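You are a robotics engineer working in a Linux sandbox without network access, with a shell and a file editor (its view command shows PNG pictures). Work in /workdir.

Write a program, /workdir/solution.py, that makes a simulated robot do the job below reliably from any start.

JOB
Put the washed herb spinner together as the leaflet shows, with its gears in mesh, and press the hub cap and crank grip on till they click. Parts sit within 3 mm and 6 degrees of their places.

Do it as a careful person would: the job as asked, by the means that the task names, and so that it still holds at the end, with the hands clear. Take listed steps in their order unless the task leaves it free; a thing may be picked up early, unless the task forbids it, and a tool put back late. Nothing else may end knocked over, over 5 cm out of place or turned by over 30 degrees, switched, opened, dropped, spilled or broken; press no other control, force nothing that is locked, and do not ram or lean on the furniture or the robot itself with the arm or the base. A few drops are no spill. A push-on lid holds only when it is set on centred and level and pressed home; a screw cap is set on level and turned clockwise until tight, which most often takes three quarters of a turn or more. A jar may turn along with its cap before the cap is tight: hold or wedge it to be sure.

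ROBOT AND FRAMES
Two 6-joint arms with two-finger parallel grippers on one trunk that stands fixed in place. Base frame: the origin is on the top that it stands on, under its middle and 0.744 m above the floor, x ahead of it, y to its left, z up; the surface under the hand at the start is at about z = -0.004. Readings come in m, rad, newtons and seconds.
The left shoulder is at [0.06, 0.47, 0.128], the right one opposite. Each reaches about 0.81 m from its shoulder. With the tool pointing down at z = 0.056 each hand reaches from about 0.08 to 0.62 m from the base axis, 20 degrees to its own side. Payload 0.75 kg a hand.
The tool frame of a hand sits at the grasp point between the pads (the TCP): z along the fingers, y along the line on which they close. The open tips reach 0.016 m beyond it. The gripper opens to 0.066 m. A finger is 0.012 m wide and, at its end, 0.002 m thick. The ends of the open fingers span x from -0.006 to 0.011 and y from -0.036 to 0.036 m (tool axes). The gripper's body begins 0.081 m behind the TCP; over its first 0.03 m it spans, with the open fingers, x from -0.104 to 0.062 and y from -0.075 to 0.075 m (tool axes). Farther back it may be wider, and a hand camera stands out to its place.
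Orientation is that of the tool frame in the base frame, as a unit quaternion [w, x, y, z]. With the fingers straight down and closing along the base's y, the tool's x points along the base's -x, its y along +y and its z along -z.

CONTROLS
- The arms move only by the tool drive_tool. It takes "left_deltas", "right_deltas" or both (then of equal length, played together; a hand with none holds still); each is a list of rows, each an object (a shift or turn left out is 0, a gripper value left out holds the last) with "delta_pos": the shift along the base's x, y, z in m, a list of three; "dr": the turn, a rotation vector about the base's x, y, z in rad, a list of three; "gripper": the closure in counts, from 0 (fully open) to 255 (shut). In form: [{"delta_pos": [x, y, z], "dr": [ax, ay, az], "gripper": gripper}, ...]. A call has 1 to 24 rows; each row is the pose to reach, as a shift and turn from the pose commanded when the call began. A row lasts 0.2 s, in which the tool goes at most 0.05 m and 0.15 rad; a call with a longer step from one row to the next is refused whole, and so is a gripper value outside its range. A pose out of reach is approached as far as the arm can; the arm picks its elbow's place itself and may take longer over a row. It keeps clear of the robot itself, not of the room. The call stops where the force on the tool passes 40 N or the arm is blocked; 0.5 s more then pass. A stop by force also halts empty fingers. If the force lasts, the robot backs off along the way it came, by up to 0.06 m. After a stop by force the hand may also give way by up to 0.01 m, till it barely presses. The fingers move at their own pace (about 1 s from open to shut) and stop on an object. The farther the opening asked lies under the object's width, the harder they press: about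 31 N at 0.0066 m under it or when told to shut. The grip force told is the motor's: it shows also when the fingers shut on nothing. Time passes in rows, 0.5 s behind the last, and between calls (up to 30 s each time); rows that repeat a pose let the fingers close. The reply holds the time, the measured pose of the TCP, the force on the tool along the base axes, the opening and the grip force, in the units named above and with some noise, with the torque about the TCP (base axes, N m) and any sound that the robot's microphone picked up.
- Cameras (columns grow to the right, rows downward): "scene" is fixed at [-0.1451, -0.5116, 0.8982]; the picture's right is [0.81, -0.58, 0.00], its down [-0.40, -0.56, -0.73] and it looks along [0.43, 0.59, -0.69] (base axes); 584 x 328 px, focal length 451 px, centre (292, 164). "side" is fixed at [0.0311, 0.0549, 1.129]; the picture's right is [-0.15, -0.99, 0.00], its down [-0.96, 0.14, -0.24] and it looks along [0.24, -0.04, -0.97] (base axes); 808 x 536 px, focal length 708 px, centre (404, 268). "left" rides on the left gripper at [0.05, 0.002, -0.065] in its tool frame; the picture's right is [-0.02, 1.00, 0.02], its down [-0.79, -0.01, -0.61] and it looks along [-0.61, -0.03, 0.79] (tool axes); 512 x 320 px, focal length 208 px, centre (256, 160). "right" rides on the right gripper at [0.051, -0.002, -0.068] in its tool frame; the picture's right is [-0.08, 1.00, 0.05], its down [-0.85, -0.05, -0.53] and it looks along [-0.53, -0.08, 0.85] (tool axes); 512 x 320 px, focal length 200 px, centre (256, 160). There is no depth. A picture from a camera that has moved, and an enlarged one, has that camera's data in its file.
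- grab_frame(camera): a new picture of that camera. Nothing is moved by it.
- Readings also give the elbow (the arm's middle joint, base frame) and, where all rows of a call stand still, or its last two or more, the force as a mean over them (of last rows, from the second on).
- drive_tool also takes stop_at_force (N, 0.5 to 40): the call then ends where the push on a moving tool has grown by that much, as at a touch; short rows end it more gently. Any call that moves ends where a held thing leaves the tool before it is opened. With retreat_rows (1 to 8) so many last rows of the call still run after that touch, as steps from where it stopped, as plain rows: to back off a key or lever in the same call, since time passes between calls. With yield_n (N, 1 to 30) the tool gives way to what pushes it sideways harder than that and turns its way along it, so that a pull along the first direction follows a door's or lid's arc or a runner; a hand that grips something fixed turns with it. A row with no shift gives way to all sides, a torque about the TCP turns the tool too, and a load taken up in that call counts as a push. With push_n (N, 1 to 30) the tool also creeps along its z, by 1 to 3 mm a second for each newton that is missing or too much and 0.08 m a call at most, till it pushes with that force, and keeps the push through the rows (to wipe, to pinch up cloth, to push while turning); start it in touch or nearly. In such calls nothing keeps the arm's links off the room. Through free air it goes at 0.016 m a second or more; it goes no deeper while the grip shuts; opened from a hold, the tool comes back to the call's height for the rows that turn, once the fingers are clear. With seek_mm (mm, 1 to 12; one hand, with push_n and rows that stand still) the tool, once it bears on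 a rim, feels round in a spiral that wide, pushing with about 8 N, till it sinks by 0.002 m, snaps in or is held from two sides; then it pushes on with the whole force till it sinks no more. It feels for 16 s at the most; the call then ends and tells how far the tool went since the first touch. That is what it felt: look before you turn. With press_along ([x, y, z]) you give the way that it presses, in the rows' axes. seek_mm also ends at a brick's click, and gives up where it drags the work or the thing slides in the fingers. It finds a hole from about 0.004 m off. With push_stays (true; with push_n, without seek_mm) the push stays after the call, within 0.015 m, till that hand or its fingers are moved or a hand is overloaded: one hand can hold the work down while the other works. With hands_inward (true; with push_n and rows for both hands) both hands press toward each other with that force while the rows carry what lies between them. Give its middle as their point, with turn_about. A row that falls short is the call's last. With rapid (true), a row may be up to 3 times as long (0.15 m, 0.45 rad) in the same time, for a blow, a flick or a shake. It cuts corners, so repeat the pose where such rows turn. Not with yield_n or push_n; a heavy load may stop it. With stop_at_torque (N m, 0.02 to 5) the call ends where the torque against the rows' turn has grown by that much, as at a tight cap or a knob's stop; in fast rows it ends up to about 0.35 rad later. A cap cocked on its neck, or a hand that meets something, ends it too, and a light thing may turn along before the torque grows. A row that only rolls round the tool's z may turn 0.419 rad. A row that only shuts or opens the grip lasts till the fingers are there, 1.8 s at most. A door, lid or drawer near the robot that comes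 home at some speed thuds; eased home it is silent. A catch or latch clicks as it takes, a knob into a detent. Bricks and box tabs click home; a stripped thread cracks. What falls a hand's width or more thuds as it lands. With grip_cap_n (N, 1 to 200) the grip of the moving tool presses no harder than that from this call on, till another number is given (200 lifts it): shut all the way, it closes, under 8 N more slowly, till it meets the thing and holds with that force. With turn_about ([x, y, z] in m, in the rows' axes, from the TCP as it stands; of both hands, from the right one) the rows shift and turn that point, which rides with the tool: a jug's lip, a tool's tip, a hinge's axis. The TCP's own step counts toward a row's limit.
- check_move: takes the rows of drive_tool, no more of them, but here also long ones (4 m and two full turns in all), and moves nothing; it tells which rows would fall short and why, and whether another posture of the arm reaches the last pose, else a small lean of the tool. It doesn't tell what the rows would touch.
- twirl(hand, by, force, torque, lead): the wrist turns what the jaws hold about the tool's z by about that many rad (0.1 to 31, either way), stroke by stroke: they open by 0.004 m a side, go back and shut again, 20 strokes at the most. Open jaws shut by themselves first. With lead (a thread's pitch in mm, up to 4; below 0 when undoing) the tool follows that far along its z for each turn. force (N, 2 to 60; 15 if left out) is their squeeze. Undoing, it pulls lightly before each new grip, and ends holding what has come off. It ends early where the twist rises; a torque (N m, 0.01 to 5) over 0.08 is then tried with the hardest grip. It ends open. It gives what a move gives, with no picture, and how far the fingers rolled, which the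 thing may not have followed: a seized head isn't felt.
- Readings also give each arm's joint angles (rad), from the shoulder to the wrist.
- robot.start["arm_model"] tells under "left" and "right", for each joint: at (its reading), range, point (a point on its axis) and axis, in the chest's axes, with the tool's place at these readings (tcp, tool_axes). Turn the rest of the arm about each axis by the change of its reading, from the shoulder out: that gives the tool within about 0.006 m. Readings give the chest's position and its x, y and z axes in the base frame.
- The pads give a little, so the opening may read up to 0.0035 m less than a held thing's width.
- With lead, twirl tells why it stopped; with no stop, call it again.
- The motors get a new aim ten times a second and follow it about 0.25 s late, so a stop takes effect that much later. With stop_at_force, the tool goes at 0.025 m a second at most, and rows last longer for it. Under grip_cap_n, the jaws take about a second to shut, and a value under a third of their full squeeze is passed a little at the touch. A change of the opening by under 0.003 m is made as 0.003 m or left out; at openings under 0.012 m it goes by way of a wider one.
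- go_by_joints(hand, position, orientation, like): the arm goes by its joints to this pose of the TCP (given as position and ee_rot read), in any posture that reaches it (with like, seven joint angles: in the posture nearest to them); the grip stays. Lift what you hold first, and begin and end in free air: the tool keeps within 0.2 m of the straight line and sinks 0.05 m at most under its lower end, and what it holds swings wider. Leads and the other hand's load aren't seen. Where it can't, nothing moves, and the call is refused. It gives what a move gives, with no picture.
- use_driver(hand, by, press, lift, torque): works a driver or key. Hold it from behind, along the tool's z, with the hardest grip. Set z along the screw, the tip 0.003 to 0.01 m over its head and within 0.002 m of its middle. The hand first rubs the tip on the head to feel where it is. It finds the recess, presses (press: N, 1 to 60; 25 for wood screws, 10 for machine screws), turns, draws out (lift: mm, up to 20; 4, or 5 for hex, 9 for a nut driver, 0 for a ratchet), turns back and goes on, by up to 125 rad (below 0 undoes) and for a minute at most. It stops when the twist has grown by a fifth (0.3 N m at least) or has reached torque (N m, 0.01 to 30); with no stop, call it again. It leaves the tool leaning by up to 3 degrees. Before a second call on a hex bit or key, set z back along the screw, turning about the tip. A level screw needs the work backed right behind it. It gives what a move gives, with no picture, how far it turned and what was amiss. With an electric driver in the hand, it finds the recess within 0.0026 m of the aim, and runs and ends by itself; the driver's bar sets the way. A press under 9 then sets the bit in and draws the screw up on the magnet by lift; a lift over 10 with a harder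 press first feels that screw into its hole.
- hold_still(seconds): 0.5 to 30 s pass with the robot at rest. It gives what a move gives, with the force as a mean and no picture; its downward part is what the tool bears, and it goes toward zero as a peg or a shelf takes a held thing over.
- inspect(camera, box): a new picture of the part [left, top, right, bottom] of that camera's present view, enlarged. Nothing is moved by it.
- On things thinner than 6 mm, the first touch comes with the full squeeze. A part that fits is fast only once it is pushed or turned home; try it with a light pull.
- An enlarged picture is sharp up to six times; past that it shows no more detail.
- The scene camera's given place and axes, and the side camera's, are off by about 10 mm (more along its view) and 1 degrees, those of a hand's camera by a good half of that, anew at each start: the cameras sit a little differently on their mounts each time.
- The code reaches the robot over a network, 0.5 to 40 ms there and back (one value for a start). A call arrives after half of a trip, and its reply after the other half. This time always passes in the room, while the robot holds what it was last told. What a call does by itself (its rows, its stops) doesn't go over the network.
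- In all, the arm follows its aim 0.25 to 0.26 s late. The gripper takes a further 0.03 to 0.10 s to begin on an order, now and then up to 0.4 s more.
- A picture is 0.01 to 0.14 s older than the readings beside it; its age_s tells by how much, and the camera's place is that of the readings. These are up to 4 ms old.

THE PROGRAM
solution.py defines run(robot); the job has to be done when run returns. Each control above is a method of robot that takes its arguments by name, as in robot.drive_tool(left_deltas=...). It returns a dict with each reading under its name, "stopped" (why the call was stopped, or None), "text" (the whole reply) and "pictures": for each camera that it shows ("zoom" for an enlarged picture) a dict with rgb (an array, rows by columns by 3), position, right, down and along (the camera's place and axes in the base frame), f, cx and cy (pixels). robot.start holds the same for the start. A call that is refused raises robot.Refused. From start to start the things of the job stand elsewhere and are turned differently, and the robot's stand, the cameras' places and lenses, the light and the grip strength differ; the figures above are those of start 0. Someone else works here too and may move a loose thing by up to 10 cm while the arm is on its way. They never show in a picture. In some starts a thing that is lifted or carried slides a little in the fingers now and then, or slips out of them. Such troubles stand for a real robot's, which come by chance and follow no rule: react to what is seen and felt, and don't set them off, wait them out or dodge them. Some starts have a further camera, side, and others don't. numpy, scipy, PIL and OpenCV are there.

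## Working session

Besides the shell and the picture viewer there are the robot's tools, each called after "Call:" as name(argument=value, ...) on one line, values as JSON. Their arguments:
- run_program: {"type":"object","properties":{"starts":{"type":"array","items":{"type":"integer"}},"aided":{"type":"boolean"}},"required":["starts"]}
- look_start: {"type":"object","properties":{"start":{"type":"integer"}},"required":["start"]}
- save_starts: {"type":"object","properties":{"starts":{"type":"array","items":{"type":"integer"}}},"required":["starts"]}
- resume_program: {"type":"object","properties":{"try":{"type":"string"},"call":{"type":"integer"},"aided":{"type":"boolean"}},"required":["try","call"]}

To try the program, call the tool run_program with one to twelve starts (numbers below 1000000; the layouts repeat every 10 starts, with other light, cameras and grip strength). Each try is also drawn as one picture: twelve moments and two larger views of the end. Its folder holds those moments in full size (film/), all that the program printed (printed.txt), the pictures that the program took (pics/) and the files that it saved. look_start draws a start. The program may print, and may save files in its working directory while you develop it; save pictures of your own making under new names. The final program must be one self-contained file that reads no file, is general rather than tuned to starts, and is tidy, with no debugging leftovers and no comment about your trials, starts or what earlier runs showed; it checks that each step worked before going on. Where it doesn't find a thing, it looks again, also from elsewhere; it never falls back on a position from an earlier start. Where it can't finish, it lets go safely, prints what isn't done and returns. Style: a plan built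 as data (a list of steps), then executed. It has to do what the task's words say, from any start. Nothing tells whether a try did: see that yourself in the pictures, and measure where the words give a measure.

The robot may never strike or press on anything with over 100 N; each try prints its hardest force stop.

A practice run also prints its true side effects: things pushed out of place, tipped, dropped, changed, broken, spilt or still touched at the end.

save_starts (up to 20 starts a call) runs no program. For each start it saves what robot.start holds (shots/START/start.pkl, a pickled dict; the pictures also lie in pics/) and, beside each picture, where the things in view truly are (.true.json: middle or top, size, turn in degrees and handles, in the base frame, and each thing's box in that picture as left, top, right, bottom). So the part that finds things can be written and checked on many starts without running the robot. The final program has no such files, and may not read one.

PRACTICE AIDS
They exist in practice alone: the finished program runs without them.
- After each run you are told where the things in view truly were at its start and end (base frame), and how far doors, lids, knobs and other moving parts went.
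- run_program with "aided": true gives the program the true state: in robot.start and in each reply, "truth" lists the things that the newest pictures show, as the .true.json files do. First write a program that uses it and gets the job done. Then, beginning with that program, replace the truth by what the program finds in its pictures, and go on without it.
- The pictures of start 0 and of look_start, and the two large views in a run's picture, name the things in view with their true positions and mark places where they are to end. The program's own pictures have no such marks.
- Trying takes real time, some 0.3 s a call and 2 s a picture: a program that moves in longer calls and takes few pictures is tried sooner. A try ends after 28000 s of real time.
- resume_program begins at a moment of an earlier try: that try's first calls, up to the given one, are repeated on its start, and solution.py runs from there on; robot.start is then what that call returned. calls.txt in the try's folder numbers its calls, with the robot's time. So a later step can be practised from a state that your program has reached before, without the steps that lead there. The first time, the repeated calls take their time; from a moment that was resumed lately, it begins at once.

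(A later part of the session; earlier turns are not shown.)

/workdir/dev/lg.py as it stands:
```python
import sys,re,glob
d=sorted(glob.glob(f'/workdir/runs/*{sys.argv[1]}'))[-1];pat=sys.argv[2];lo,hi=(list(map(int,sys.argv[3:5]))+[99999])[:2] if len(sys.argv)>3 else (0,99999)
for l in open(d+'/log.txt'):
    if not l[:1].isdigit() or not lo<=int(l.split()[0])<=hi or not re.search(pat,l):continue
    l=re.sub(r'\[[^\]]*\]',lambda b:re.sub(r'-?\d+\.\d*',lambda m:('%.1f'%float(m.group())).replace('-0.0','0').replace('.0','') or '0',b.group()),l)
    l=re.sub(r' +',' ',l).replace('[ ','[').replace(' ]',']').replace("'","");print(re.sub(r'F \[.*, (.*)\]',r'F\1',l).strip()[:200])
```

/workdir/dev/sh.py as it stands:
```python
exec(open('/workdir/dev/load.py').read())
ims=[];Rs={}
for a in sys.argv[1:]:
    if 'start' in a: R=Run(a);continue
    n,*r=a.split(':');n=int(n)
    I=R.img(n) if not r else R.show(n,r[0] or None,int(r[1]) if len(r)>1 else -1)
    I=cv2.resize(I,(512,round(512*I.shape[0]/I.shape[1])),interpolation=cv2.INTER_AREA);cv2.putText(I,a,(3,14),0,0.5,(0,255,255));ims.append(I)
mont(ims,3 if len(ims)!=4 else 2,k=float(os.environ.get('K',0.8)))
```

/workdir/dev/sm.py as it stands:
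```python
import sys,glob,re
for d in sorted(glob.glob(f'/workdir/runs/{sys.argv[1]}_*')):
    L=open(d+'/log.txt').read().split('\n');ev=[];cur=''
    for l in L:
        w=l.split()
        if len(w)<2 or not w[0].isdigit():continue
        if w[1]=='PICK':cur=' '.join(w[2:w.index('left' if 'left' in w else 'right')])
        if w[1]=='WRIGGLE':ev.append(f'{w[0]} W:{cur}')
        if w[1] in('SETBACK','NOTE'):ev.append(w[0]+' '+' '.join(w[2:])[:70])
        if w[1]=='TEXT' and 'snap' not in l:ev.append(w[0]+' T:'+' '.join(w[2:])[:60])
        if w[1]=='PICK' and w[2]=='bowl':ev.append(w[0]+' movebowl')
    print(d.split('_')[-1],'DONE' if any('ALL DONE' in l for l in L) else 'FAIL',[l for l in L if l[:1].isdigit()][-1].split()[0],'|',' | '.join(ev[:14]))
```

Call:
run_program(starts=[40,41,42,43,44,45,46,47,48,49], aided=true)

```text
start 40: the program ran to its end; ended at 595 s after 956 calls; force stops 0; side effects: none; picture: runs/018_start40/film.png
truly, at the start (base frame, m): spinner bowl middle [0.38, 0.183, 0.036], turned -63.0 degrees; spinner basket middle [0.268, 0.36, 0.026], turned -121.0 degrees; drive plate middle [0.453, 0.37, 0.023], turned -97.0 degrees; spinner lid middle [0.459, -0.045, 0.009], turned -102.0 degrees; pinion gear middle [0.518, 0.448, 0.005], turned -72.0 degrees; idler gear middle [0.269, -0.138, 0.005], turned -94.0 degrees; idler gear middle [0.26, 0.169, 0.005], turned -111.0 degrees; idler gear middle [0.256, 0.121, 0.005], turned -63.0 degrees; crank wheel middle [0.322, -0.016, 0.017], turned -99.0 degrees; hub cap middle [0.225, 0.013, 0.003], turned 87.0 degrees; crank grip middle [0.173, 0.218, 0.009], turned 78.0 degrees; sediment cartridge middle [0.452, -0.395, 0.042], turned -106.0 degrees;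 resin cartridge middle [0.34, -0.371, 0.042], turned -116.0 degrees; filter base middle [0.369, -0.571, 0.019], turned -107.0 degrees; purple lolly stick middle [0.29, 0.614, 0.044], turned -92.0 degrees; orange lolly stick middle [0.365, 0.612, 0.044], turned -92.0 degrees
truly, at the end (base frame, m): spinner bowl middle [0.384, 0.18, 0.036], turned -64.0 degrees; spinner basket middle [0.384, 0.18, 0.035], turned -118.0 degrees; drive plate middle [0.384, 0.18, 0.086], turned -129.0 degrees; spinner lid middle [0.385, 0.18, 0.081], turned -94.0 degrees; pinion gear middle [0.384, 0.18, 0.088], turned -121.0 degrees; idler gear middle [0.383, 0.154, 0.088], turned -72.0 degrees; idler gear middle [0.363, 0.194, 0.088], turned -168.0 degrees; idler gear middle [0.408, 0.191, 0.088], turned -119.0 degrees; crank wheel middle [0.384, 0.179, 0.1], turned -111.0 degrees; hub cap middle [0.384, 0.18, 0.11], turned 98.0 degrees; crank grip middle [0.371, 0.147, 0.119], turned 93.0 degrees; resin cartridge middle [0.34, -0.371, 0.042], turned -116.0 degrees; purple lolly stick middle [0.29, 0.614, 0.044], turned -92.0 degrees; carbon cartridge middle [0.209, -0.366, 0.042], turned -140.0 degrees; seal ring middle [0.226, -0.458, 0.012], turned -92.0 degrees; orange lolly stick middle [0.365, 0.612, 0.044], turned -92.0 degrees

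start 41: the program ran to its end; ended at 635 s after 874 calls; force stops 0; side effects: none; picture: runs/018_start41/film.png
truly, at the start (base frame, m): spinner bowl middle [0.424, 0.183, 0.036], turned -88.0 degrees; spinner basket middle [0.486, 0.329, 0.026], turned -93.0 degrees; drive plate middle [0.259, 0.361, 0.023], turned -89.0 degrees; spinner lid middle [0.442, -0.026, 0.009], turned -67.0 degrees; pinion gear middle [0.239, 0.217, 0.005], turned -39.0 degrees; idler gear middle [0.301, 0.171, 0.005], turned -76.0 degrees; idler gear middle [0.378, -0.137, 0.005], turned -70.0 degrees; idler gear middle [0.328, -0.107, 0.005], turned -89.0 degrees; crank wheel middle [0.292, 0.002, 0.017], turned -125.0 degrees; hub cap middle [0.2, 0.08, 0.003], turned 124.0 degrees; crank grip middle [0.421, 0.446, 0.009], turned 71.0 degrees; filter base middle [0.387, -0.556, 0.02], turned -89.0 degrees; resin cartridge middle [0.375, -0.335, 0.042], turned -136.0 degrees; sediment cartridge middle [0.494, -0.339, 0.042], turned -140.0 degrees; carbon cartridge middle [0.286, -0.332, 0.042], turned -43.0 degrees; seal ring middle [0.234, -0.462, 0.011], turned -109.0 degrees
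truly, at the end (base frame, m): spinner bowl middle [0.425, 0.184, 0.036], turned -88.0 degrees; spinner basket middle [0.424, 0.184, 0.035], turned -104.0 degrees; drive plate middle [0.425, 0.185, 0.086], turned -103.0 degrees; spinner lid middle [0.424, 0.185, 0.081], turned -22.0 degrees; pinion gear middle [0.425, 0.185, 0.089], turned -37.0 degrees; idler gear middle [0.448, 0.175, 0.089], turned -108.0 degrees; idler gear middle [0.421, 0.211, 0.089], turned 133.0 degrees; idler gear middle [0.404, 0.168, 0.089], turned 110.0 degrees; crank wheel middle [0.425, 0.184, 0.101], turned -137.0 degrees; hub cap middle [0.425, 0.185, 0.111], turned 155.0 degrees; crank grip middle [0.399, 0.161, 0.12], turned -64.0 degrees; seal ring middle [0.234, -0.462, 0.011], turned -109.0 degrees; carbon cartridge middle [0.286, -0.332, 0.042], turned -43.0 degrees; purple lolly stick middle [0.233, 0.628, 0.044], turned -87.0 degrees; orange lolly stick middle [0.308, 0.632, 0.044], turned -87.0 degrees; seal ring middle [0.205, -0.547, 0.011], turned -109.0 degrees

start 42: the program ran to its end; ended at 346 s after 421 calls; force stops 0; side effects: none; picture: runs/018_start42/film.png
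truly, at the start (base frame, m): spinner bowl middle [0.449, 0.158, 0.039], turned -63.0 degrees; spinner basket middle [0.477, 0.378, 0.029], turned -102.0 degrees; drive plate middle [0.315, 0.378, 0.026], turned -80.0 degrees; spinner lid middle [0.483, -0.02, 0.012], turned -83.0 degrees; pinion gear middle [0.245, 0.233, 0.008], turned -87.0 degrees; idler gear middle [0.308, 0.491, 0.008], turned -116.0 degrees; idler gear middle [0.318, 0.15, 0.008], turned -108.0 degrees; idler gear middle [0.304, 0.071, 0.008], turned -82.0 degrees; crank wheel middle [0.289, -0.04, 0.02], turned -61.0 degrees; hub cap middle [0.424, -0.161, 0.006], turned 73.0 degrees; crank grip middle [0.294, -0.113, 0.013], turned 60.0 degrees; filter housing middle [0.366, -0.208, 0.06], turned 66.0 degrees; filter housing middle [0.293, -0.251, 0.06], turned 112.0 degrees; filter housing middle [0.515, -0.241, 0.06], turned 31.0 degrees; resin cartridge middle [0.352, -0.331, 0.045], turned -121.0 degrees; carbon cartridge middle [0.294, -0.372, 0.045], turned -99.0 degrees
truly, at the end (base frame, m): spinner bowl middle [0.449, 0.159, 0.039], turned -62.0 degrees; spinner basket middle [0.449, 0.158, 0.038], turned -108.0 degrees; drive plate middle [0.45, 0.158, 0.089], turned -110.0 degrees; spinner lid middle [0.45, 0.158, 0.084], turned -125.0 degrees; pinion gear middle [0.245, 0.233, 0.008], turned -87.0 degrees; idler gear middle [0.308, 0.491, 0.008], turned -116.0 degrees; idler gear middle [0.318, 0.15, 0.008], turned -108.0 degrees; idler gear middle [0.304, 0.071, 0.008], turned -82.0 degrees; crank wheel middle [0.289, -0.04, 0.02], turned -61.0 degrees; hub cap middle [0.424, -0.161, 0.006], turned 73.0 degrees; crank grip middle [0.294, -0.113, 0.013], turned 60.0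 degrees; carbon cartridge middle [0.294, -0.372, 0.045], turned -99.0 degrees; purple lolly stick middle [0.254, 0.627, 0.047], turned -82.0 degrees; seal ring middle [0.196, -0.455, 0.015], turned -71.0 degrees; orange lolly stick middle [0.328, 0.637, 0.047], turned -82.0 degrees; resin cartridge middle [0.352, -0.331, 0.045], turned -121.0 degrees
Not fitted: lid, pinion, idler 1, idler 2, idler 3, crank wheel, hub cap, crank grip - the bowl is nowhere to be seen

start 43: the program crashed; ended at 592 s after 922 calls; force stops 0; side effects: sp grip is still touched; picture: runs/018_start43/film.png
truly, at the start (base frame, m): spinner bowl middle [0.367, 0.237, 0.038], turned -86.0 degrees; spinner basket middle [0.438, 0.434, 0.029], turned -74.0 degrees; drive plate middle [0.286, 0.413, 0.026], turned -70.0 degrees; spinner lid middle [0.455, 0.041, 0.012], turned -91.0 degrees; pinion gear middle [0.365, -0.064, 0.008], turned -120.0 degrees; idler gear middle [0.206, 0.243, 0.008], turned -44.0 degrees; idler gear middle [0.261, 0.194, 0.008], turned -91.0 degrees; idler gear middle [0.348, 0.533, 0.008], turned -116.0 degrees; crank wheel middle [0.318, 0.027, 0.02], turned -77.0 degrees; hub cap middle [0.218, -0.023, 0.006], turned 99.0 degrees; crank grip middle [0.214, 0.147, 0.013], turned 138.0 degrees; carbon cartridge middle [0.345, -0.331, 0.045], turned -83.0 degrees; filter base middle [0.483, -0.537, 0.022], turned -107.0 degrees; resin cartridge middle [0.418, -0.291, 0.045], turned -66.0 degrees; seal ring middle [0.326, -0.625, 0.01], turned -85.0 degrees; sediment cartridge middle [0.487, -0.271, 0.045], turned -30.0 degrees
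truly, at the end (base frame, m): spinner bowl middle [0.368, 0.235, 0.038], turned -86.0 degrees; spinner basket middle [0.368, 0.234, 0.038], turned -118.0 degrees; drive plate middle [0.367, 0.235, 0.088], turned -85.0 degrees; spinner lid middle [0.367, 0.235, 0.083], turned -151.0 degrees; pinion gear middle [0.367, 0.235, 0.09], turned -145.0 degrees; idler gear middle [0.368, 0.261, 0.09], turned -11.0 degrees; idler gear middle [0.344, 0.223, 0.09], turned -160.0 degrees; idler gear middle [0.389, 0.222, 0.09], turned -157.0 degrees; crank wheel middle [0.367, 0.235, 0.103], turned -137.0 degrees; hub cap middle [0.367, 0.235, 0.112], turned 47.0 degrees; crank grip middle [0.348, 0.295, 0.237], turned 119.0 degrees; seal ring middle [0.301, -0.459, 0.015], turned -90.0 degrees; seal ring middle [0.3, -0.558, 0.015], turned -90.0 degrees; carbon cartridge middle [0.345, -0.331, 0.045], turned -83.0 degrees; seal rest middle [0.3, -0.558, 0.006], turned -90.0 degrees; seal ring middle [0.326, -0.625, 0.01], turned -85.0 degrees
Traceback (most recent call last):
  File "solution.py", line 1541, in run
    def run(robot): _run(Counted(robot))
                    ~~~~^^^^^^^^^^^^^^^^
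  File "solution.py", line 1495, in run
    Job(robot, PLAN).run()
    ~~~~~~~~~~~~~~~~~~~~^^
  File "solution.py", line 1487, in run
    self.attempt(self.fit, step)
    ~~~~~~~~~~~~^^^^^^^^^^^^^^^^
  File "solution.py", line 1468, in attempt
    self.take_stock()
    ~~~~~~~~~~~~~~~^^
  File "solution.py", line 1459, in take_stock
    self.find_parts()
    ~~~~~~~~~~~~~~~^^
  File "solution.py", line 1319, in find_parts
    found = self.scene.survey(self.fitter, loose, self.scene.table)
  File "solution.py", line 915, in survey
    known = [part for part in self.others() if part not in parts and not (part.seated and parts[0].seated)]
                                                                                          ~~~~~^^^
IndexError: list index out of range

start 44: the program ran to its end; ended at 161 s after 143 calls; force stops 0; side effects: none; picture: runs/018_start44/film.png
truly, at the start (base frame, m): spinner bowl middle [0.408, 0.157, 0.033], turned -84.0 degrees; spinner basket middle [0.246, 0.369, 0.023], turned -121.0 degrees; drive plate middle [0.455, 0.406, 0.02], turned -80.0 degrees; spinner lid middle [0.468, -0.068, 0.007], turned -103.0 degrees; pinion gear middle [0.237, 0.5, 0.003], turned -98.0 degrees; idler gear middle [0.262, 0.233, 0.003], turned -93.0 degrees; idler gear middle [0.225, 0.157, 0.003], turned -84.0 degrees; idler gear middle [0.327, -0.175, 0.003], turned -127.0 degrees; crank wheel middle [0.282, -0.045, 0.015], turned -83.0 degrees; hub cap middle [0.256, 0.041, 0.001], turned 112.0 degrees; crank grip middle [0.358, -0.103, 0.007], turned 102.0 degrees; sediment cartridge middle [0.485, -0.409, 0.04], turned -105.0 degrees; filter housing middle [0.343, -0.33, 0.051], turned 102.0 degrees; filter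 base middle [0.405, -0.563, 0.016], turned -113.0 degrees; resin cartridge middle [0.284, -0.381, 0.04], turned -107.0 degrees; seal ring middle [0.237, -0.504, 0.009], turned -108.0 degrees
truly, at the end (base frame, m): spinner bowl middle [0.408, 0.157, 0.033], turned -84.0 degrees; spinner basket middle [0.246, 0.369, 0.023], turned -121.0 degrees; drive plate middle [0.455, 0.406, 0.02], turned -80.0 degrees; spinner lid middle [0.468, -0.068, 0.007], turned -103.0 degrees; pinion gear middle [0.237, 0.5, 0.003], turned -98.0 degrees; idler gear middle [0.262, 0.233, 0.003], turned -93.0 degrees; idler gear middle [0.225, 0.157, 0.003], turned -84.0 degrees; idler gear middle [0.327, -0.175, 0.003], turned -127.0 degrees; crank wheel middle [0.282, -0.045, 0.015], turned -83.0 degrees; hub cap middle [0.256, 0.041, 0.001], turned 112.0 degrees; crank grip middle [0.358, -0.103, 0.007], turned 102.0 degrees; resin cartridge middle [0.284, -0.381, 0.04], turned -107.0 degrees; carbon cartridge middle [0.217, -0.375, 0.04], turned -78.0 degrees; purple lolly stick middle [0.278, 0.612, 0.042], turned -91.0 degrees; filter housing middle [0.343, -0.33, 0.051], turned 102.0 degrees; seal ring middle [0.237, -0.504, 0.009], turned -108.0 degrees
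Not fitted: basket, drive plate, lid, pinion, idler 1, idler 2, idler 3, crank wheel, hub cap, crank grip - the bowl is nowhere to be seen

start 45: the program ran to its end; ended at 559 s after 864 calls; force stops 0; side effects: none; picture: runs/018_start45/film.png
truly, at the start (base frame, m): spinner bowl middle [0.389, 0.118, 0.032], turned -100.0 degrees; spinner basket middle [0.529, 0.311, 0.022], turned -99.0 degrees; drive plate middle [0.358, 0.325, 0.019], turned -75.0 degrees; spinner lid middle [0.477, -0.039, 0.005], turned -74.0 degrees; pinion gear middle [0.49, 0.4, 0.001], turned -95.0 degrees; idler gear middle [0.322, -0.096, 0.001], turned -98.0 degrees; idler gear middle [0.24, 0.145, 0.001], turned -96.0 degrees; idler gear middle [0.226, 0.078, 0.001], turned -133.0 degrees; crank wheel middle [0.25, -0.042, 0.013], turned -92.0 degrees; hub cap middle [0.234, 0.248, -0.002], turned 80.0 degrees; crank grip middle [0.158, -0.138, 0.005], turned 112.0 degrees; filter housing middle [0.375, -0.254, 0.053], turned 45.0 degrees; purple lolly stick middle [0.368, 0.594, 0.04], turned -97.0 degrees; orange lolly stick middle [0.443, 0.585, 0.04], turned -97.0 degrees; green lolly stick middle [0.517, 0.577, 0.04], turned -97.0 degrees; filter housing middle [0.188, -0.309, 0.053], turned 40.0 degrees
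truly, at the end (base frame, m): spinner bowl middle [0.387, 0.117, 0.032], turned -101.0 degrees; spinner basket middle [0.388, 0.117, 0.031], turned -146.0 degrees; drive plate middle [0.387, 0.116, 0.082], turned -90.0 degrees; spinner lid middle [0.388, 0.116, 0.077], turned -72.0 degrees; pinion gear middle [0.387, 0.116, 0.084], turned 141.0 degrees; idler gear middle [0.395, 0.091, 0.084], turned 67.0 degrees; idler gear middle [0.363, 0.122, 0.084], turned -26.0 degrees; idler gear middle [0.405, 0.135, 0.084], turned -123.0 degrees; crank wheel middle [0.387, 0.117, 0.097], turned -168.0 degrees; hub cap middle [0.387, 0.116, 0.106], turned 79.0 degrees; crank grip middle [0.353, 0.11, 0.115], turned 159.0 degrees; carbon cartridge middle [0.272, -0.392, 0.038], turned -42.0 degrees; resin cartridge middle [0.352, -0.379, 0.038], turned -83.0 degrees; purple lolly stick middle [0.368, 0.594, 0.04], turned -97.0 degrees; seal ring middle [0.213, -0.482, 0.007], turned -107.0 degrees; filter housing middle [0.188, -0.309, 0.053], turned 40.0 degrees

start 46: the program ran to its end; ended at 605 s after 890 calls; force stops 0; side effects: none; picture: runs/018_start46/film.png
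truly, at the start (base frame, m): spinner bowl middle [0.395, 0.217, 0.033], turned -121.0 degrees; spinner basket middle [0.486, 0.408, 0.024], turned -106.0 degrees; drive plate middle [0.283, 0.409, 0.02], turned -60.0 degrees; spinner lid middle [0.467, -0.039, 0.007], turned -98.0 degrees; pinion gear middle [0.32, -0.101, 0.003], turned -63.0 degrees; idler gear middle [0.384, -0.114, 0.003], turned -85.0 degrees; idler gear middle [0.269, 0.179, 0.003], turned -81.0 degrees; idler gear middle [0.206, 0.142, 0.003], turned -75.0 degrees; crank wheel middle [0.282, 0.014, 0.015], turned -74.0 degrees; hub cap middle [0.272, 0.27, 0.001], turned 118.0 degrees; crank grip middle [0.385, 0.543, 0.007], turned 80.0 degrees; filter base middle [0.403, -0.508, 0.018], turned -73.0 degrees; resin cartridge middle [0.343, -0.325, 0.04], turned -124.0 degrees; sediment cartridge middle [0.504, -0.342, 0.04], turned -136.0 degrees; filter housing middle [0.474, -0.271, 0.057], turned 91.0 degrees; seal ring middle [0.233, -0.424, 0.01], turned -90.0 degrees
truly, at the end (base frame, m): spinner bowl middle [0.398, 0.221, 0.033], turned -124.0 degrees; spinner basket middle [0.398, 0.221, 0.032], turned -139.0 degrees; drive plate middle [0.399, 0.22, 0.082], turned -74.0 degrees; spinner lid middle [0.399, 0.221, 0.078], turned -88.0 degrees; pinion gear middle [0.399, 0.22, 0.085], turned -17.0 degrees; idler gear middle [0.421, 0.235, 0.085], turned 118.0 degrees; idler gear middle [0.4, 0.195, 0.085], turned -146.0 degrees; idler gear middle [0.377, 0.233, 0.085], turned -25.0 degrees; crank wheel middle [0.399, 0.22, 0.097], turned -134.0 degrees; hub cap middle [0.399, 0.22, 0.107], turned 139.0 degrees; crank grip middle [0.375, 0.196, 0.115], turned -54.0 degrees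; seal ring middle [0.233, -0.424, 0.01], turned -90.0 degrees; seal ring middle [0.233, -0.521, 0.01], turned -90.0 degrees; purple lolly stick middle [0.28, 0.632, 0.042], turned -71.0 degrees; resin cartridge middle [0.343, -0.325, 0.04], turned -124.0 degrees; carbon cartridge middle [0.245, -0.316, 0.04], turned -88.0 degrees

start 47: the program ran to its end; ended at 564 s after 781 calls; force stops 0; side effects: none; picture: runs/018_start47/film.png
truly, at the start (base frame, m): spinner bowl middle [0.382, 0.192, 0.036], turned -80.0 degrees; spinner basket middle [0.239, 0.383, 0.026], turned -87.0 degrees; drive plate middle [0.496, 0.407, 0.022], turned -88.0 degrees; spinner lid middle [0.472, 0.044, 0.008], turned -88.0 degrees; pinion gear middle [0.248, 0.141, 0.003], turned -71.0 degrees; idler gear middle [0.294, 0.513, 0.003], turned -101.0 degrees; idler gear middle [0.342, -0.112, 0.003], turned -91.0 degrees; idler gear middle [0.184, 0.207, 0.003], turned -105.0 degrees; crank wheel middle [0.312, 0.018, 0.016], turned -105.0 degrees; hub cap middle [0.182, -0.022, 0.001], turned 118.0 degrees; crank grip middle [0.204, 0.277, 0.008], turned 57.0 degrees; filter housing middle [0.277, -0.187, 0.055], turned 108.0 degrees; filter housing middle [0.479, -0.183, 0.055], turned 82.0 degrees; orange lolly stick middle [0.353, 0.671, 0.042], turned -88.0 degrees; purple lolly stick middle [0.278, 0.669, 0.042], turned -88.0 degrees; filter housing middle [0.416, -0.257, 0.055], turned 113.0 degrees
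truly, at the end (base frame, m): spinner bowl middle [0.384, 0.191, 0.036], turned -82.0 degrees; spinner basket middle [0.384, 0.191, 0.035], turned -87.0 degrees; drive plate middle [0.385, 0.19, 0.089], turned -120.0 degrees; spinner lid middle [0.384, 0.19, 0.084], turned 150.0 degrees; pinion gear middle [0.385, 0.19, 0.091], turned -118.0 degrees; idler gear middle [0.361, 0.204, 0.091], turned -163.0 degrees; idler gear middle [0.385, 0.163, 0.091], turned 74.0 degrees; idler gear middle [0.409, 0.204, 0.091], turned -68.0 degrees; crank wheel middle [0.384, 0.19, 0.105], turned -133.0 degrees; hub cap middle [0.385, 0.19, 0.115], turned 74.0 degrees; crank grip middle [0.359, 0.163, 0.124], turned 73.0 degrees; resin cartridge middle [0.334, -0.353, 0.04], turned -115.0 degrees; seal ring middle [0.23, -0.489, 0.009], turned -83.0 degrees; seal rest middle [0.23, -0.489, 0.0], turned -83.0 degrees; seal ring middle [0.22, -0.398, 0.009], turned -83.0 degrees; carbon cartridge middle [0.265, -0.314, 0.04], turned -87.0 degrees

start 48: the program ran to its end; ended at 699 s after 1073 calls; force stops 0; side effects: none; picture: runs/018_start48/film.png
truly, at the start (base frame, m): spinner bowl middle [0.396, 0.136, 0.038], turned -78.0 degrees; spinner basket middle [0.299, 0.34, 0.028], turned -100.0 degrees; drive plate middle [0.486, 0.364, 0.024], turned -76.0 degrees; spinner lid middle [0.449, -0.062, 0.01], turned -78.0 degrees; pinion gear middle [0.254, 0.116, 0.005], turned -113.0 degrees; idler gear middle [0.196, 0.15, 0.005], turned -93.0 degrees; idler gear middle [0.266, 0.163, 0.005], turned -96.0 degrees; idler gear middle [0.373, 0.448, 0.005], turned -74.0 degrees; crank wheel middle [0.266, -0.055, 0.018], turned -93.0 degrees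; hub cap middle [0.282, -0.143, 0.003], turned 83.0 degrees; crank grip middle [0.309, -0.205, 0.01], turned 56.0 degrees; filter housing middle [0.356, -0.247, 0.058], turned 40.0 degrees; filter housing middle [0.26, -0.287, 0.058], turned 116.0 degrees; filter housing middle [0.451, -0.306, 0.058], turned 102.0 degrees; carbon cartridge middle [0.265, -0.386, 0.042], turned -111.0 degrees; orange lolly stick middle [0.35, 0.604, 0.044], turned -89.0 degrees
truly, at the end (base frame, m): spinner bowl middle [0.352, 0.105, 0.038], turned -78.0 degrees; spinner basket middle [0.352, 0.105, 0.037], turned -119.0 degrees; drive plate middle [0.352, 0.105, 0.09], turned -105.0 degrees; spinner lid middle [0.352, 0.105, 0.085], turned -61.0 degrees; pinion gear middle [0.352, 0.105, 0.093], turned -42.0 degrees; idler gear middle [0.366, 0.081, 0.093], turned -75.0 degrees; idler gear middle [0.325, 0.105, 0.093], turned -123.0 degrees; idler gear middle [0.366, 0.128, 0.093], turned -122.0 degrees; crank wheel middle [0.353, 0.105, 0.106], turned -134.0 degrees; hub cap middle [0.352, 0.105, 0.116], turned 91.0 degrees; crank grip middle [0.327, 0.079, 0.125], turned -120.0 degrees; purple lolly stick middle [0.275, 0.602, 0.044], turned -89.0 degrees; carbon cartridge middle [0.265, -0.386, 0.042], turned -111.0 degrees; orange lolly stick middle [0.35, 0.604, 0.044], turned -89.0 degrees; resin cartridge middle [0.359, -0.371, 0.042], turned -108.0 degrees; seal ring middle [0.201, -0.5, 0.013], turned -104.0 degrees

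start 49: the program crashed; ended at 687 s after 992 calls; force stops 0; side effects: sp grip is still touched; picture: runs/018_start49/film.png
truly, at the start (base frame, m): spinner bowl middle [0.38, 0.207, 0.034], turned -101.0 degrees; spinner basket middle [0.279, 0.39, 0.025], turned -108.0 degrees; drive plate middle [0.471, 0.399, 0.021], turned -90.0 degrees; spinner lid middle [0.458, 0.006, 0.008], turned -87.0 degrees; pinion gear middle [0.253, 0.084, 0.004], turned -62.0 degrees; idler gear middle [0.409, -0.142, 0.004], turned -124.0 degrees; idler gear middle [0.226, 0.155, 0.004], turned -93.0 degrees; idler gear middle [0.306, 0.505, 0.004], turned -68.0 degrees; crank wheel middle [0.305, -0.021, 0.016], turned -60.0 degrees; hub cap middle [0.162, 0.23, 0.002], turned 72.0 degrees; crank grip middle [0.332, -0.162, 0.009], turned 95.0 degrees; filter housing middle [0.249, -0.27, 0.061], turned 99.0 degrees; filter housing middle [0.397, -0.255, 0.061], turned 96.0 degrees; filter housing middle [0.501, -0.243, 0.061], turned 52.0 degrees; resin cartridge middle [0.321, -0.318, 0.041], turned -72.0 degrees; herb spinner leaflet middle [0.679, 0.214, 0.132], turned -91.0 degrees
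truly, at the end (base frame, m): spinner bowl middle [0.381, 0.206, 0.034], turned -100.0 degrees; spinner basket middle [0.382, 0.206, 0.033], turned -118.0 degrees; drive plate middle [0.382, 0.205, 0.083], turned -120.0 degrees; spinner lid middle [0.382, 0.205, 0.078], turned -55.0 degrees; pinion gear middle [0.382, 0.205, 0.085], turned -56.0 degrees; idler gear middle [0.357, 0.203, 0.085], turned -82.0 degrees; idler gear middle [0.397, 0.184, 0.085], turned -103.0 degrees; crank wheel middle [0.382, 0.205, 0.097], turned 13.0 degrees; hub cap middle [0.382, 0.205, 0.106], turned 105.0 degrees; crank grip middle [0.351, 0.294, 0.247], turned -108.0 degrees; carbon cartridge middle [0.296, -0.388, 0.041], turned -45.0 degrees; seal ring middle [0.199, -0.464, 0.01], turned -84.0 degrees; resin cartridge middle [0.321, -0.318, 0.041], turned -72.0 degrees; seal ring middle [0.21, -0.559, 0.01], turned -84.0 degrees; filter housing middle [0.249, -0.27, 0.061], turned 99.0 degrees; seal rest middle [0.21, -0.559, 0.001], turned -84.0 degrees
Traceback (most recent call last):
  File "solution.py", line 1541, in run
    def run(robot): _run(Counted(robot))
                    ~~~~^^^^^^^^^^^^^^^^
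  File "solution.py", line 1495, in run
    Job(robot, PLAN).run()
    ~~~~~~~~~~~~~~~~~~~~^^
  File "solution.py", line 1487, in run
    self.attempt(self.fit, step)
    ~~~~~~~~~~~~^^^^^^^^^^^^^^^^
  File "solution.py", line 1468, in attempt
    self.take_stock()
    ~~~~~~~~~~~~~~~^^
  File "solution.py", line 1459, in take_stock
    self.find_parts()
    ~~~~~~~~~~~~~~~^^
  File "solution.py", line 1319, in find_parts
    found = self.scene.survey(self.fitter, loose, self.scene.table)
  File "solution.py", line 915, in survey
    known = [part for part in self.others() if part not in parts and not (part.seated and parts[0].seated)]
                                                                                          ~~~~~^^^
IndexError: list index out of range
```

```bash
cd /workdir; python dev/sm.py 018; for s in 40 41 42 43 45 46 47 48 49; do python dev/lg.py 018_start$s 'CHECK' | sed 's/^[0-9]* CHECK //; s/ tilt //; s/drive //; s/crank //; s/hub //; s/idler /i/; s/ \[/[/' | tr '\n' ' '; echo; done
```

```text
start40 DONE 956 | 238 T:stopped in row 6 (left hand): the held thing left the tool;  | 238 the left arm stopped (stopped in row 6 (left hand): the held thing lef | 505 W:idler 1 | 701 W:idler 3 | 774 W:crank wheel | 837 W:hub cap
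start41 DONE 874 | 450 W:idler 1 | 715 W:crank wheel
start42 FAIL 421 | 309 the lid is not seated | 342 the bowl is nowhere to be seen | 374 the bowl is nowhere to be seen | 406 the bowl is nowhere to be seen
start43 FAIL 922 | 68 the basket is not where it should be | 433 W:pinion | 546 W:idler 1 | 907 W:crank grip | 912 the crank grip is not where it should be
start44 FAIL 143 | 32 the bowl is nowhere to be seen | 64 the bowl is nowhere to be seen | 96 the bowl is nowhere to be seen | 128 the bowl is nowhere to be seen
start45 DONE 864 | 
start46 DONE 890 | 142 W:basket | 787 W:hub cap
start47 DONE 781 | 265 W:lid | 498 W:idler 2 | 636 W:crank wheel
start48 DONE 1073 | 86 T:stopped in row 6 (left hand): the held thing left the tool;  | 86 the left arm stopped (stopped in row 6 (left hand): the held thing lef | 388 W:lid | 682 T:stopped in row 6 (left hand): the held thing left the tool;  | 682 the left arm stopped (stopped in row 6 (left hand): the held thing lef | 772 W:crank wheel | 807 W:crank wheel | 842 W:crank wheel
start49 FAIL 992 | 600 W:idler 3 | 745 the hub cap did not click | 890 the crank grip is not where it should be | 982 the crank grip did not click
basket[0.5 0.2 0][0.1 0.1] plate[1.1 0.2 -0.1][0 0.1] lid[0.3 -0.7 -0.3][-0.1 0] pinion[0.4 -0.6 0.1][0.3 0.1] i1[0.1 -0.8 -0.1][-0.1 -0.1] i2[0.3 -0.2 0][0 0.1] i3[-0.5 0.4 0][-0.1 -0.1] wheel[0.4 -0.8 0][0.1 0] cap[0.1 -0.3 0][0.1 0.4] grip[0.4 0.2 -1.8][-1.2 1.1] 
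basket[-0.5 -0.5 0.1][0.1 0] plate[0.1 0 0.1][0.1 0.2] lid[0.8 0.1 0.1][0 0.1] pinion[-0.2 -0.4 -0.1][0.1 0.2] i1[0.5 -0.3 0.1][0 0.2] i2[-0.6 -0.4 -0.1][0.1 0.1] i3[0.7 0.1 0][0.1 0] wheel[0.4 0.5 -0.1][0 -0.3] cap[0 -0.5 0.2][0.1 0.1] grip[-0.2 0.4 -0.3][0 0.1] 
basket[-0.2 -0.6 0.1][0.1 -0.1] plate[0.4 -0.4 -0.1][0.1 0.1] lid[1.3 0 -2.8][0.2 -0.7] 
basket[0 -0.4 0.1][0.1 0] plate[0.7 0.6 0][0.2 0.2] lid[0.3 -0.3 0][-0.1 0] pinion[0.1 -0.2 0.1][0.1 0.3] i1[0.1 -0.5 -0.2][0.1 -0.1] i2[0.3 0.4 0.2][0.2 0.1] i3[-0.9 0.2 -0.1][0 0.1] wheel[0.5 -0.1 1][1.1 -0.9] cap[0.6 -0.1 -0.6][-1.1 0.9] 
basket[0.6 0.3 0.1][-0.1 0.1] plate[-1 0.4 0][0.2 0.3] lid[-0.5 0 0.5][0.3 0.2] pinion[-0.3 -0.2 0][0 0.2] i1[-0.1 -0.3 0][0.2 0.1] i2[0.2 -0.5 -0.2][0 0.1] i3[0.9 -0.6 0.1][-0.1 -0.1] wheel[0.1 -0.2 -0.1][0 -0.1] cap[-0.2 0.1 0.1][0 0.1] grip[-1.6 -0.8 0.5][-0.8 -1.8] 
basket[-0.5 -0.4 0.1][0.2 0] plate[-0.1 0.8 0.1][0.2 0.2] lid[0 -0.2 -0.1][0 0] pinion[0.6 -0.3 0][0.2 0.1] i1[0.2 -0.1 0.1][0.1 0.2] i2[0.6 0.1 0.1][0.1 0.2] i3[-0.3 0.8 0.1][-0.2 0] wheel[0.6 -0.2 -0.1][0.1 -0.1] cap[0.2 -0.4 0.2][0 0.2] grip[0 -0.1 0][0.1 0.3] 
basket[0.5 0.5 0][-0.2 0.1] plate[1 0 -0.1][0.1 0.2] lid[0.6 -0.3 0.1][0 0.1] pinion[0.1 0.5 0][0.1 0.2] i1[0.1 -0.5 -0.1][0 0.2] i2[0.4 0.1 0][0.1 0.2] i3[0.3 0.3 0][-0.1 0.2] wheel[-0.5 -0.2 0][0 -0.1] cap[-0.1 0 -0.1][0.1 0.2] grip[-0.1 0.4 -0.1][0.2 0.4] 
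basket[-0.5 -0.5 0][0.1 -0.1] plate[-0.5 -0.3 -0.2][0 0.2] lid[0.3 0.2 0.3][0.1 0.1] pinion[0.2 0.1 0][0 0.1] i1[0.3 -0.2 0.3][0.1 0.2] i2[0.2 -0.4 0][0.1 0.1] i3[-1.4 0.6 -0.1][0.1 0.2] wheel[-0.7 0.1 0.1][0.1 0] cap[0.9 0.2 -0.7][0.1 0.1] grip[-0.6 1.9 -1.4][-2 -1.2] 
basket[0.4 0.2 0.1][0 0.1] plate[0.2 -0.3 0][0.1 0.1] lid[0.4 0.5 0.3][0.3 -0.1] pinion[0.1 0.2 0][0.1 0.2] i1[-0.1 -0.2 0][0 0.1] i2[-0.2 -0.1 -0.1][0.1 0.2] i3[-0.6 0.7 0][0.1 0.1] wheel[0.1 -1.1 0][0.1 -0.2] cap[-0.3 0 0.2][-0.1 0.1] 
```

```bash
cd /workdir && python dev/lg.py 018_start44 'spot|FING' 0 32; python dev/lg.py 018_start42 'see|CHECK' 302 309;  python dev/lg.py 018_start49 'bear|ERR|TEXT' 728 746 | cut -c1-90; python dev/lg.py 018_start49 'bear|TEXT' 746 1000 | cut -c1-90; grep -n "grab_frame" runs/018_start44/calls.txt | head -3; python dev/sh.py 018_start44 7 12 14
```

```text
9 FINGERS left 0.9
302 see drive plate 0.57 122 {shaft: 0.51, hex: 0.63} d [-0.5 0.7 -0.2 0 0 0] z 63.95 tilt [-0.1 0.2] yaw -49.8
308 see drive plate 0.53 115 {shaft: 0.52, hex: 0.35} d [0.3 -0.8 2.6 0.5 -0.5 0.7] z 66.58 tilt [-0.7 -0.3] yaw -49.1
309 see lid 0.71 524 {pins: 0.46} d [0.9 -1 -2.8 -0.2 0.7 0.6] z 72.16 tilt [0.1 -0.1] yaw -4.4
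309 CHECK lid [1.3 0 -2.8] tilt [0.2 -0.7]
728 ERR hub cap [0.6 -0.4 10.4] tilt [0 0.2] turn 0.0 up 0.07
732 ERR hub cap [0.1 -0.2 7.1] tilt [-0.5 -0.3] turn 0.0 up 3.25
736 ERR hub cap [0.3 -0.6 1.2] tilt [-0.3 -0.4] turn 0.0 up 4.4
737 bear 4 miss [1.1 -0.8 8.4] F15.7
738 bear 4 miss [2.1 -1.7 12.5] F15.4
739 bear 4 miss [3.3 -2.7 16.5] F18.7
740 bear 4 miss [4.7 -3.8 18.4] F20.4
741 bear 4 miss [5.5 -4.5 20.4] F25.6
742 bear 4 miss [6.7 -5.5 24.3] F26.3
743 bear 4 miss [8 -6.6 28.2] F29.4
744 bear 4 miss [8.8 -8.4 32.1] F32.3
745 bear -32 miss [-0.2 0.8 2.3] F-2.8
833 bear 4 miss [0.9 -1.8 8.6] F11.7
834 bear 4 miss [2.1 -2.7 12.9] F14.2
835 bear 4 miss [3.8 -3.6 16.9] F20.6
836 bear 4 miss [5 -4.6 20] F21.6
837 bear 4 miss [6 -5.5 21.3] F22.6
838 bear 4 miss [7.2 -6.5 25.2] F25.5
839 bear 4 miss [8.5 -7.5 29.1] F31.2
840 TEXT None heard: snap
840 bear 4 miss [9.4 -8.8 32.4] F34.3
841 bear -32 miss [-0.2 -0.2 2.2] F-4
974 bear 4 miss [1.1 -1.6 2.2] F5.3
975 bear 4 miss [2.4 -2 6.1] F7.9
976 bear 4 miss [2.9 -2.9 9.1] F11.6
977 bear 4 miss [4.6 -3.6 12.8] F15.6
978 bear 4 miss [5.2 -4 16.1] F19.7
979 bear 4 miss [6.4 -4.9 17.2] F20.1
980 bear 4 miss [7.2 -5.4 18] F20.8
981 bear 4 miss [7.8 -5.9 17.8] F20.6
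982 bear -32 miss [-0.1 -0.3 1.5] F-3
9:9 11.8 s grab_frame
10:10 12.0 s grab_frame
12:12 14.0 s grab_frameTraceback (most recent call last):
  File "/workdir/dev/sh.py", line 6, in <module>
    I=R.img(n) if not r else R.show(n,r[0] or None,int(r[1]) if len(r)>1 else -1)
      ~~~~~^^^
  File "<string>", line 31, in img
KeyError: 7
```

```bash
cd /workdir && python dev/lg.py 018_start49 'see crank grip|ERR|PEEK|grip |PICK' 846 975 | cut -c1-120 | head -50; python dev/sh.py 018_start44 10 12 018_start43 912: 018_start49 890: 972:grip 018_start40 950:grip
```

```text
849 PICK crank grip right -90.0 15.0 1 2.11 [331 -167.7 -6.2]
853 see crank grip 0.59 146 d [1.9 3.6 2.2 0.3 0.7 0] z -3.96 tilt [0.7 -0.3] yaw 0.0
856 see crank grip 0.58 156 d [0.8 -0.2 1.3 0.1 0 0] z -2.66 tilt [0.6 -0.4] yaw 0.0
859 see crank grip 0.64 146 d [-0.1 -0.8 -0.8 -0.2 0 0] z -3.5 tilt [0.6 -0.3] yaw 0.0
862 see crank grip 0.66 142 d [0.3 0.6 0.8 0.1 -0.1 0] z -2.72 tilt [0.6 -0.4] yaw 0.0
865 see crank grip 0.67 142 d [-0.1 -0.3 -0.1 -0.1 0 0] z -2.84 tilt [0.6 -0.3] yaw 0.0
866 grip 18.6 19.96
868 see crank grip 0.71 115 d [0.6 0 0.2 0.1 0.2 0] z -2.67 tilt [0.8 -0.4] yaw 0.0
871 see crank grip 0.68 115 d [0 0 0 0 0 0] z 31.36 tilt [1.1 -0.3] yaw -0.1
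871 SET DOWN crank grip [199.7 18 21.1] 75.09
875 see crank grip 0.79 114 d [0 0 0 0.1 0 0] z 22.42 tilt [-1.5 0.2] yaw 165.2
883 see crank grip 0.66 155 d [-2.1 -0.7 -4.5 -1.4 0.4 0] z -3.26 tilt [0 0] yaw 164.7
885 PICK crank grip left -75.0 0.0 1 0.01 [201.6 26.2 -3.3]
889 see crank grip 0.09 147 d [-7 -17.9 19.4 -0.6 0.2 0] z 16.14 tilt [0.3 0.6] yaw 164.7
890 see crank grip 0.24 54 d [-20 -49 0.1 -2.2 1.4 0] z -3.16 tilt [1.4 2.2] yaw 164.7
890 SETBACK the crank grip is not where it should be
908 spot grip 0.6 0.22 158 off 506 [616.3 256.7 1.8] [-2.4 1.5]
913 spot grip 0.97 0.12 157 off 711 [583.2 557.7 -10.2] [-0.9 -0.1]
914 spot grip 0.96 0.12 158 off 708 [539.8 584.5 -8.8] [-0.4 -0.5]
915 spot grip 0.96 0.13 157 off 696 [516.7 584.5 -4.8] [1.7 0.7]
920 spot grip 1.08 0.76 158 off 5 [152.2 -13.2 -6.5] [0 0.3]
921 spot grip 0.79 0.1 157 off 91 [67 17.4 -5.5] [-1 0.7]
922 spot grip 0.78 0.1 155 off 90 [64.3 -12.2 -5.6] [-0.3 0.5]
922 PICK crank grip left -90.0 0.0 1 0.28 [152.2 -13.2 -6.5]
926 see crank grip 0.64 155 d [-1.1 0.6 2.6 -0.4 -0.2 0] z -3.86 tilt [-0.2 0.4] yaw 0.0
929 see crank grip 0.67 155 d [-0.3 -0.2 0.5 0 0.1 0] z -3.32 tilt [-0.1 0.4] yaw -0.0
932 see crank grip 0.64 154 d [-0.1 -0.1 0.6 -0.1 0.1 0] z -2.7 tilt [-0.1 0.5] yaw -0.0
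935 see crank grip 0.63 154 d [0.2 0.1 -0.6 0.1 0 0] z -3.28 tilt [-0.1 0.4] yaw -0.0
936 grip 18.8 19.96
938 see crank grip 0.64 129 d [0.4 -0.1 0 0.1 0 0] z -3.29 tilt [-0.1 0.4] yaw -0.0
941 see crank grip 0.67 129 d [0 0 0 0 0.1 0] z 32.09 tilt [0 0.7] yaw -0.1
944 see crank grip 0.69 129 d [0 0 -0.1 0 0 0] z 140.29 tilt [0.3 -0.4] yaw 59.1
945 PEEK [-1.2 1.5 39.5]
948 see crank grip 0.66 129 d [0 0 0.1 0.1 0 0] z 125.83 tilt [0.1 0.1] yaw 59.6
949 ERR crank grip [0 0.9 23.8] tilt [0.4 -0.2] turn 0.0 up 0.81
952 see crank grip 0.67 129 d [0 0 0 0 0 0] z 122.45 tilt [0 -0.5] yaw 59.5
953 ERR crank grip [0.7 0.3 21.4] tilt [-0.2 -0.1] turn 0.0 up -1.79
956 see crank grip 0.66 129 d [0 0 0 0 0 0] z 120.82 tilt [-0.2 -0.4] yaw 59.5
957 ERR crank grip [-0.1 -1.1 19.8] tilt [-0.1 0.2] turn 0.0 up 1.29
960 see crank grip 0.64 129 d [0 0 0 0 0 0] z 118.86 tilt [0.3 -0.8] yaw 60.1
961 ERR crank grip [0.6 0.6 17.9] tilt [-0.5 -0.3] turn 0.0 up -0.72
964 see crank grip 0.68 129 d [0 0 0.1 0 0 0] z 112.1 tilt [1.1 -1.4] yaw 59.5
965 ERR crank grip [0.2 1.8 10.7] tilt [-1 -1] turn 0.0 up 0.19
968 see crank grip 0.68 129 d [0 0 0 0 0 0] z 105.97 tilt [1.2 -1.1] yaw 59.6
969 ERR crank grip [-0.1 2.3 4.5] tilt [-0.9 -1.2] turn 0.0 up 1.05
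972 see crank grip 0.7 129 d [0 0 0 0 0 0] z 100.52 tilt [1.2 -1.3] yaw 59.6
973 ERR crank grip [-0.2 1.3 -1.1] tilt [-0.9 -0.9] turn 0.0 up 0.06
```

View /workdir/tmp/a.png

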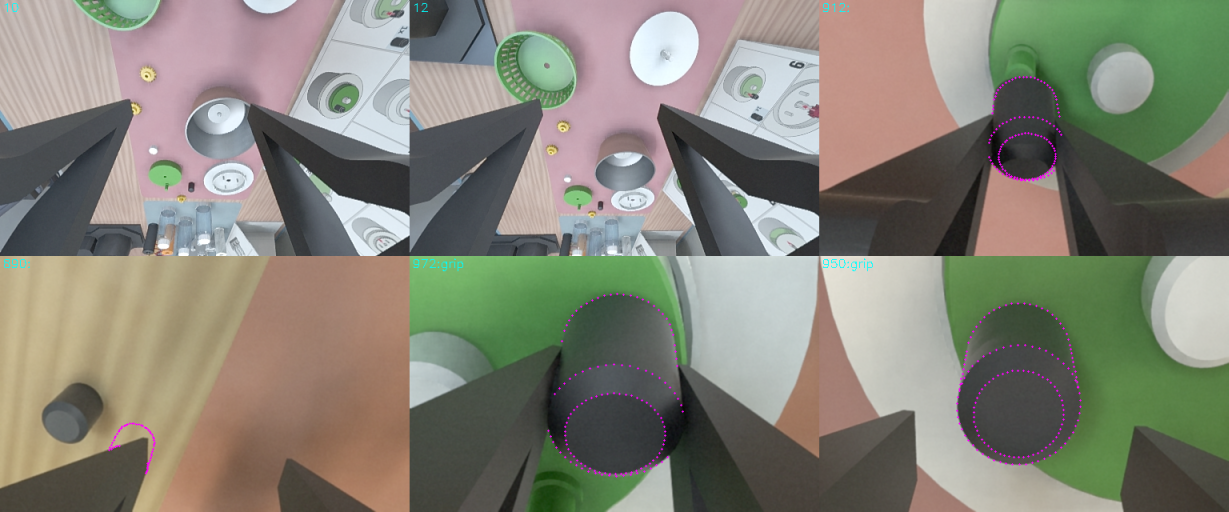

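```bash
cd /workdir && for d in runs/01[78]_*; do echo -n "${d##*_} "; grep -A1 "heard: snap" $d/log.txt | grep bear | sed 's/.*miss//' | tr -s ' ' | tr '\n' ' '; echo; done; python dev/lg.py 018_start40 'TEXT|see drive|spot plate|move' 232 262 | sed 's/ W \[.*//' | head -8;  grep -h "left the tool" runs/018_start48/log.txt | head -1; python dev/lg.py 018_start48 'see |TEXT|PICK|grip' 678 682 | cut -c1-100; python dev/lg.py 018_start48 'see |TEXT|PICK|grip' 83 86 | cut -c1-100; python dev/lg.py 018_start43 'see crank wheel' 0 912 | awk '{print $1,$5,$6,$7,$8,$NF}' | tr '\n' ';'
```

```text
start30 
start32  [ 3.17 -2.05 19.47] F [-1.4, 1.1, 18.2]  [ 2.8 -1.86 19.17] F [-1.0, 1.5, 16.9] 
start38  [ 1.13 -1.8 12.9 ] F [-2.8, 2.2, 13.0]  [ 3.39 -3.43 21.82] F [2.6, -5.1, 21.2] 
start40  [ 0.8 -1.18 9.21] F [-5.8, 5.0, 15.2]  [ 1.96 -3.59 17.13] F [-3.9, 3.6, 17.6] 
start41  [ 1.59 -2.48 13.08] F [-3.6, 2.8, 13.1]  [ 3.96 -3.53 18.87] F [-3.3, 2.4, 16.0] 
start42 
start43  [ 5.84 -4.07 19.12] F [-0.4, -2.3, 24.7] 
start44 
start45  [ 2.42 -1.96 14.74] F [-1.9, 1.8, 14.7]  [ 1.18 0.8 13.03] F [1.6, -2.5, 16.5] 
start46  [-0.22 -1.47 9.18] F [1.8, -0.3, 12.8]  [ 2.2 -1.55 10.62] F [-2.3, 2.0, 14.1] 
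start47  [ 2.2 -1.25 9.69] F [-4.8, 4.2, 13.8]  [ 4.2 -3.01 15.25] F [2.2, -2.0, 19.7] 
start48  [ 2.65 -3.17 16.22] F [-1.5, 2.6, 18.0]  [ 1.73 -1.7 13.79] F [-0.2, -0.5, 17.3] 
start49  [ 9.41 -8.81 32.38] F [3.0, -2.5, 34.3] 
238 TEXT stopped in row 6 (left hand): the held thing left the tool; the commanded pose is now the measured one stopped in row 6 (left hand): the held thing left the tool; the commanded pose is now th
240 move right [-1.4 1.1 -2.7 0 -0.1 -0.1] miss [-1.1 1.4 -7.1 -0.2 0.6 0]
243 move left [0 0 0 0 0 0] miss [-1.3 0.9 -5 0.1 0.2 0]
245 move left [0 0 138.7 0 0 0] miss [-5.9 8 -6.4 0.7 0.8 0.2]
247 move right [2.5 -2.5 9.8 0.2 -0.4 0] miss [-0.7 0.3 -0.7 -0.1 0.1 -0.1]
248 move left [-134.1 287.5 50 27.2 11.5 -44.2] miss [5.7 -6 0.9 0.2 -1.6 0]
251 move left [-5.7 6 -0.9 -0.2 1.6 0] miss [-0.4 0.6 -0.6 0.2 0 0.1]
256 move left [0.4 129.4 0.6 -0.2 0 -0.1] miss [0.4 1.2 0.7 0 -0.4 0]
86    TEXT stopped in row 6 (left hand): the held thing left the tool; the commanded pose is now the measured one stopped in row 6 (left hand): the held thing left the tool; the commanded pose is now the measured one
678 see crank wheel 0.64 83 {pins: 0.15} d [0.3 -0.5 0.3 -0.1 -0.1 0.3] z -5.39 tilt [0 0.2] yaw -95
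679 grip 9.0 10.3
681 see crank wheel 0.66 75 {pins: 0.57} d [-0.5 -0.3 -0.1 0 0.1 1.1] z -5.44 tilt [0.1 0.1] yaw -94
682 TEXT stopped in row 6 (left hand): the held thing left the tool; the commanded pose is now the m
83 grip 2.5 3.09
85 see basket 0.73 124 d [-3.7 0.9 0.2 0 0 0] z -3.37 tilt [-0.1 0.1] yaw 0.0
86 TEXT stopped in row 6 (left hand): the held thing left the tool; the commanded pose is now the me
50 0.58 374 {pins: 0.24} -77.5;53 0.55 371 {pins: 0.27} -77.5;56 0.66 369 {pins: 0.3} -77.7;59 0.61 354 {pins: 0.51} -79.8;730 0.58 207 {pins: 0.51} -77.3;733 0.59 202 {pins: 0.48} -77.3;736 0.59 187 {pins: 0.52} -77.4;739 0.59 185 {pins: 0.48} -77.4;742 0.59 184 {pins: 0.43} -77.4;745 0.63 157 {pins: 0.55} -77.2;748 0.63 157 {pins: 0.57} -77.0;751 0.63 188 {pins: 0.14} -122.3;755 0.67 188 {pins: 0.15} -121.7;759 0.66 187 {pins: 0.13} -121.8;763 0.65 188 {pins: 0.15} -121.6;767 0.67 187 {pins: 0.14} -121.9;771 0.66 189 {pins: 0.16} -121.5;775 0.65 180 {pins: 0.16} -121.5;779 0.63 172 {pins: 0.17} -121.9;783 0.63 172 {pins: 0.16} -121.8;791 0.58 159 {pins: 0.08} -122.4;814 0.54 156 {pins: 0.08} -122.7;818 0.58 149 {pins: 0.1} -121.9;822 0.59 152 {pins: 0.09} -121.8;826 0.57 150 {pins: 0.11} -121.8;830 0.55 137 {pins: 0.1} -121.8;834 0.55 131 {pins: 0.12} -121.9;838 0.54 131 {pins: 0.12} -122.0;842 0.53 131 {pins: 0.13} -122.5;854 0.62 165 {pins: 0.09} -122.2;878 0.61 142 {pins: 0.13} -122.8;882 0.63 131 {pins: 0.12} -123.5;886 0.65 132 {pins: 0.15} -123.9;890 0.63 128 {pins: 0.18} -124.2;894 0.59 136 {pins: 0.17} -123.0;898 0.63 130 {pins: 0.17} -123.6;902 0.64 127 {pins: 0.18} -123.7;906 0.66 115 {pins: 0.12} -123.9;
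```

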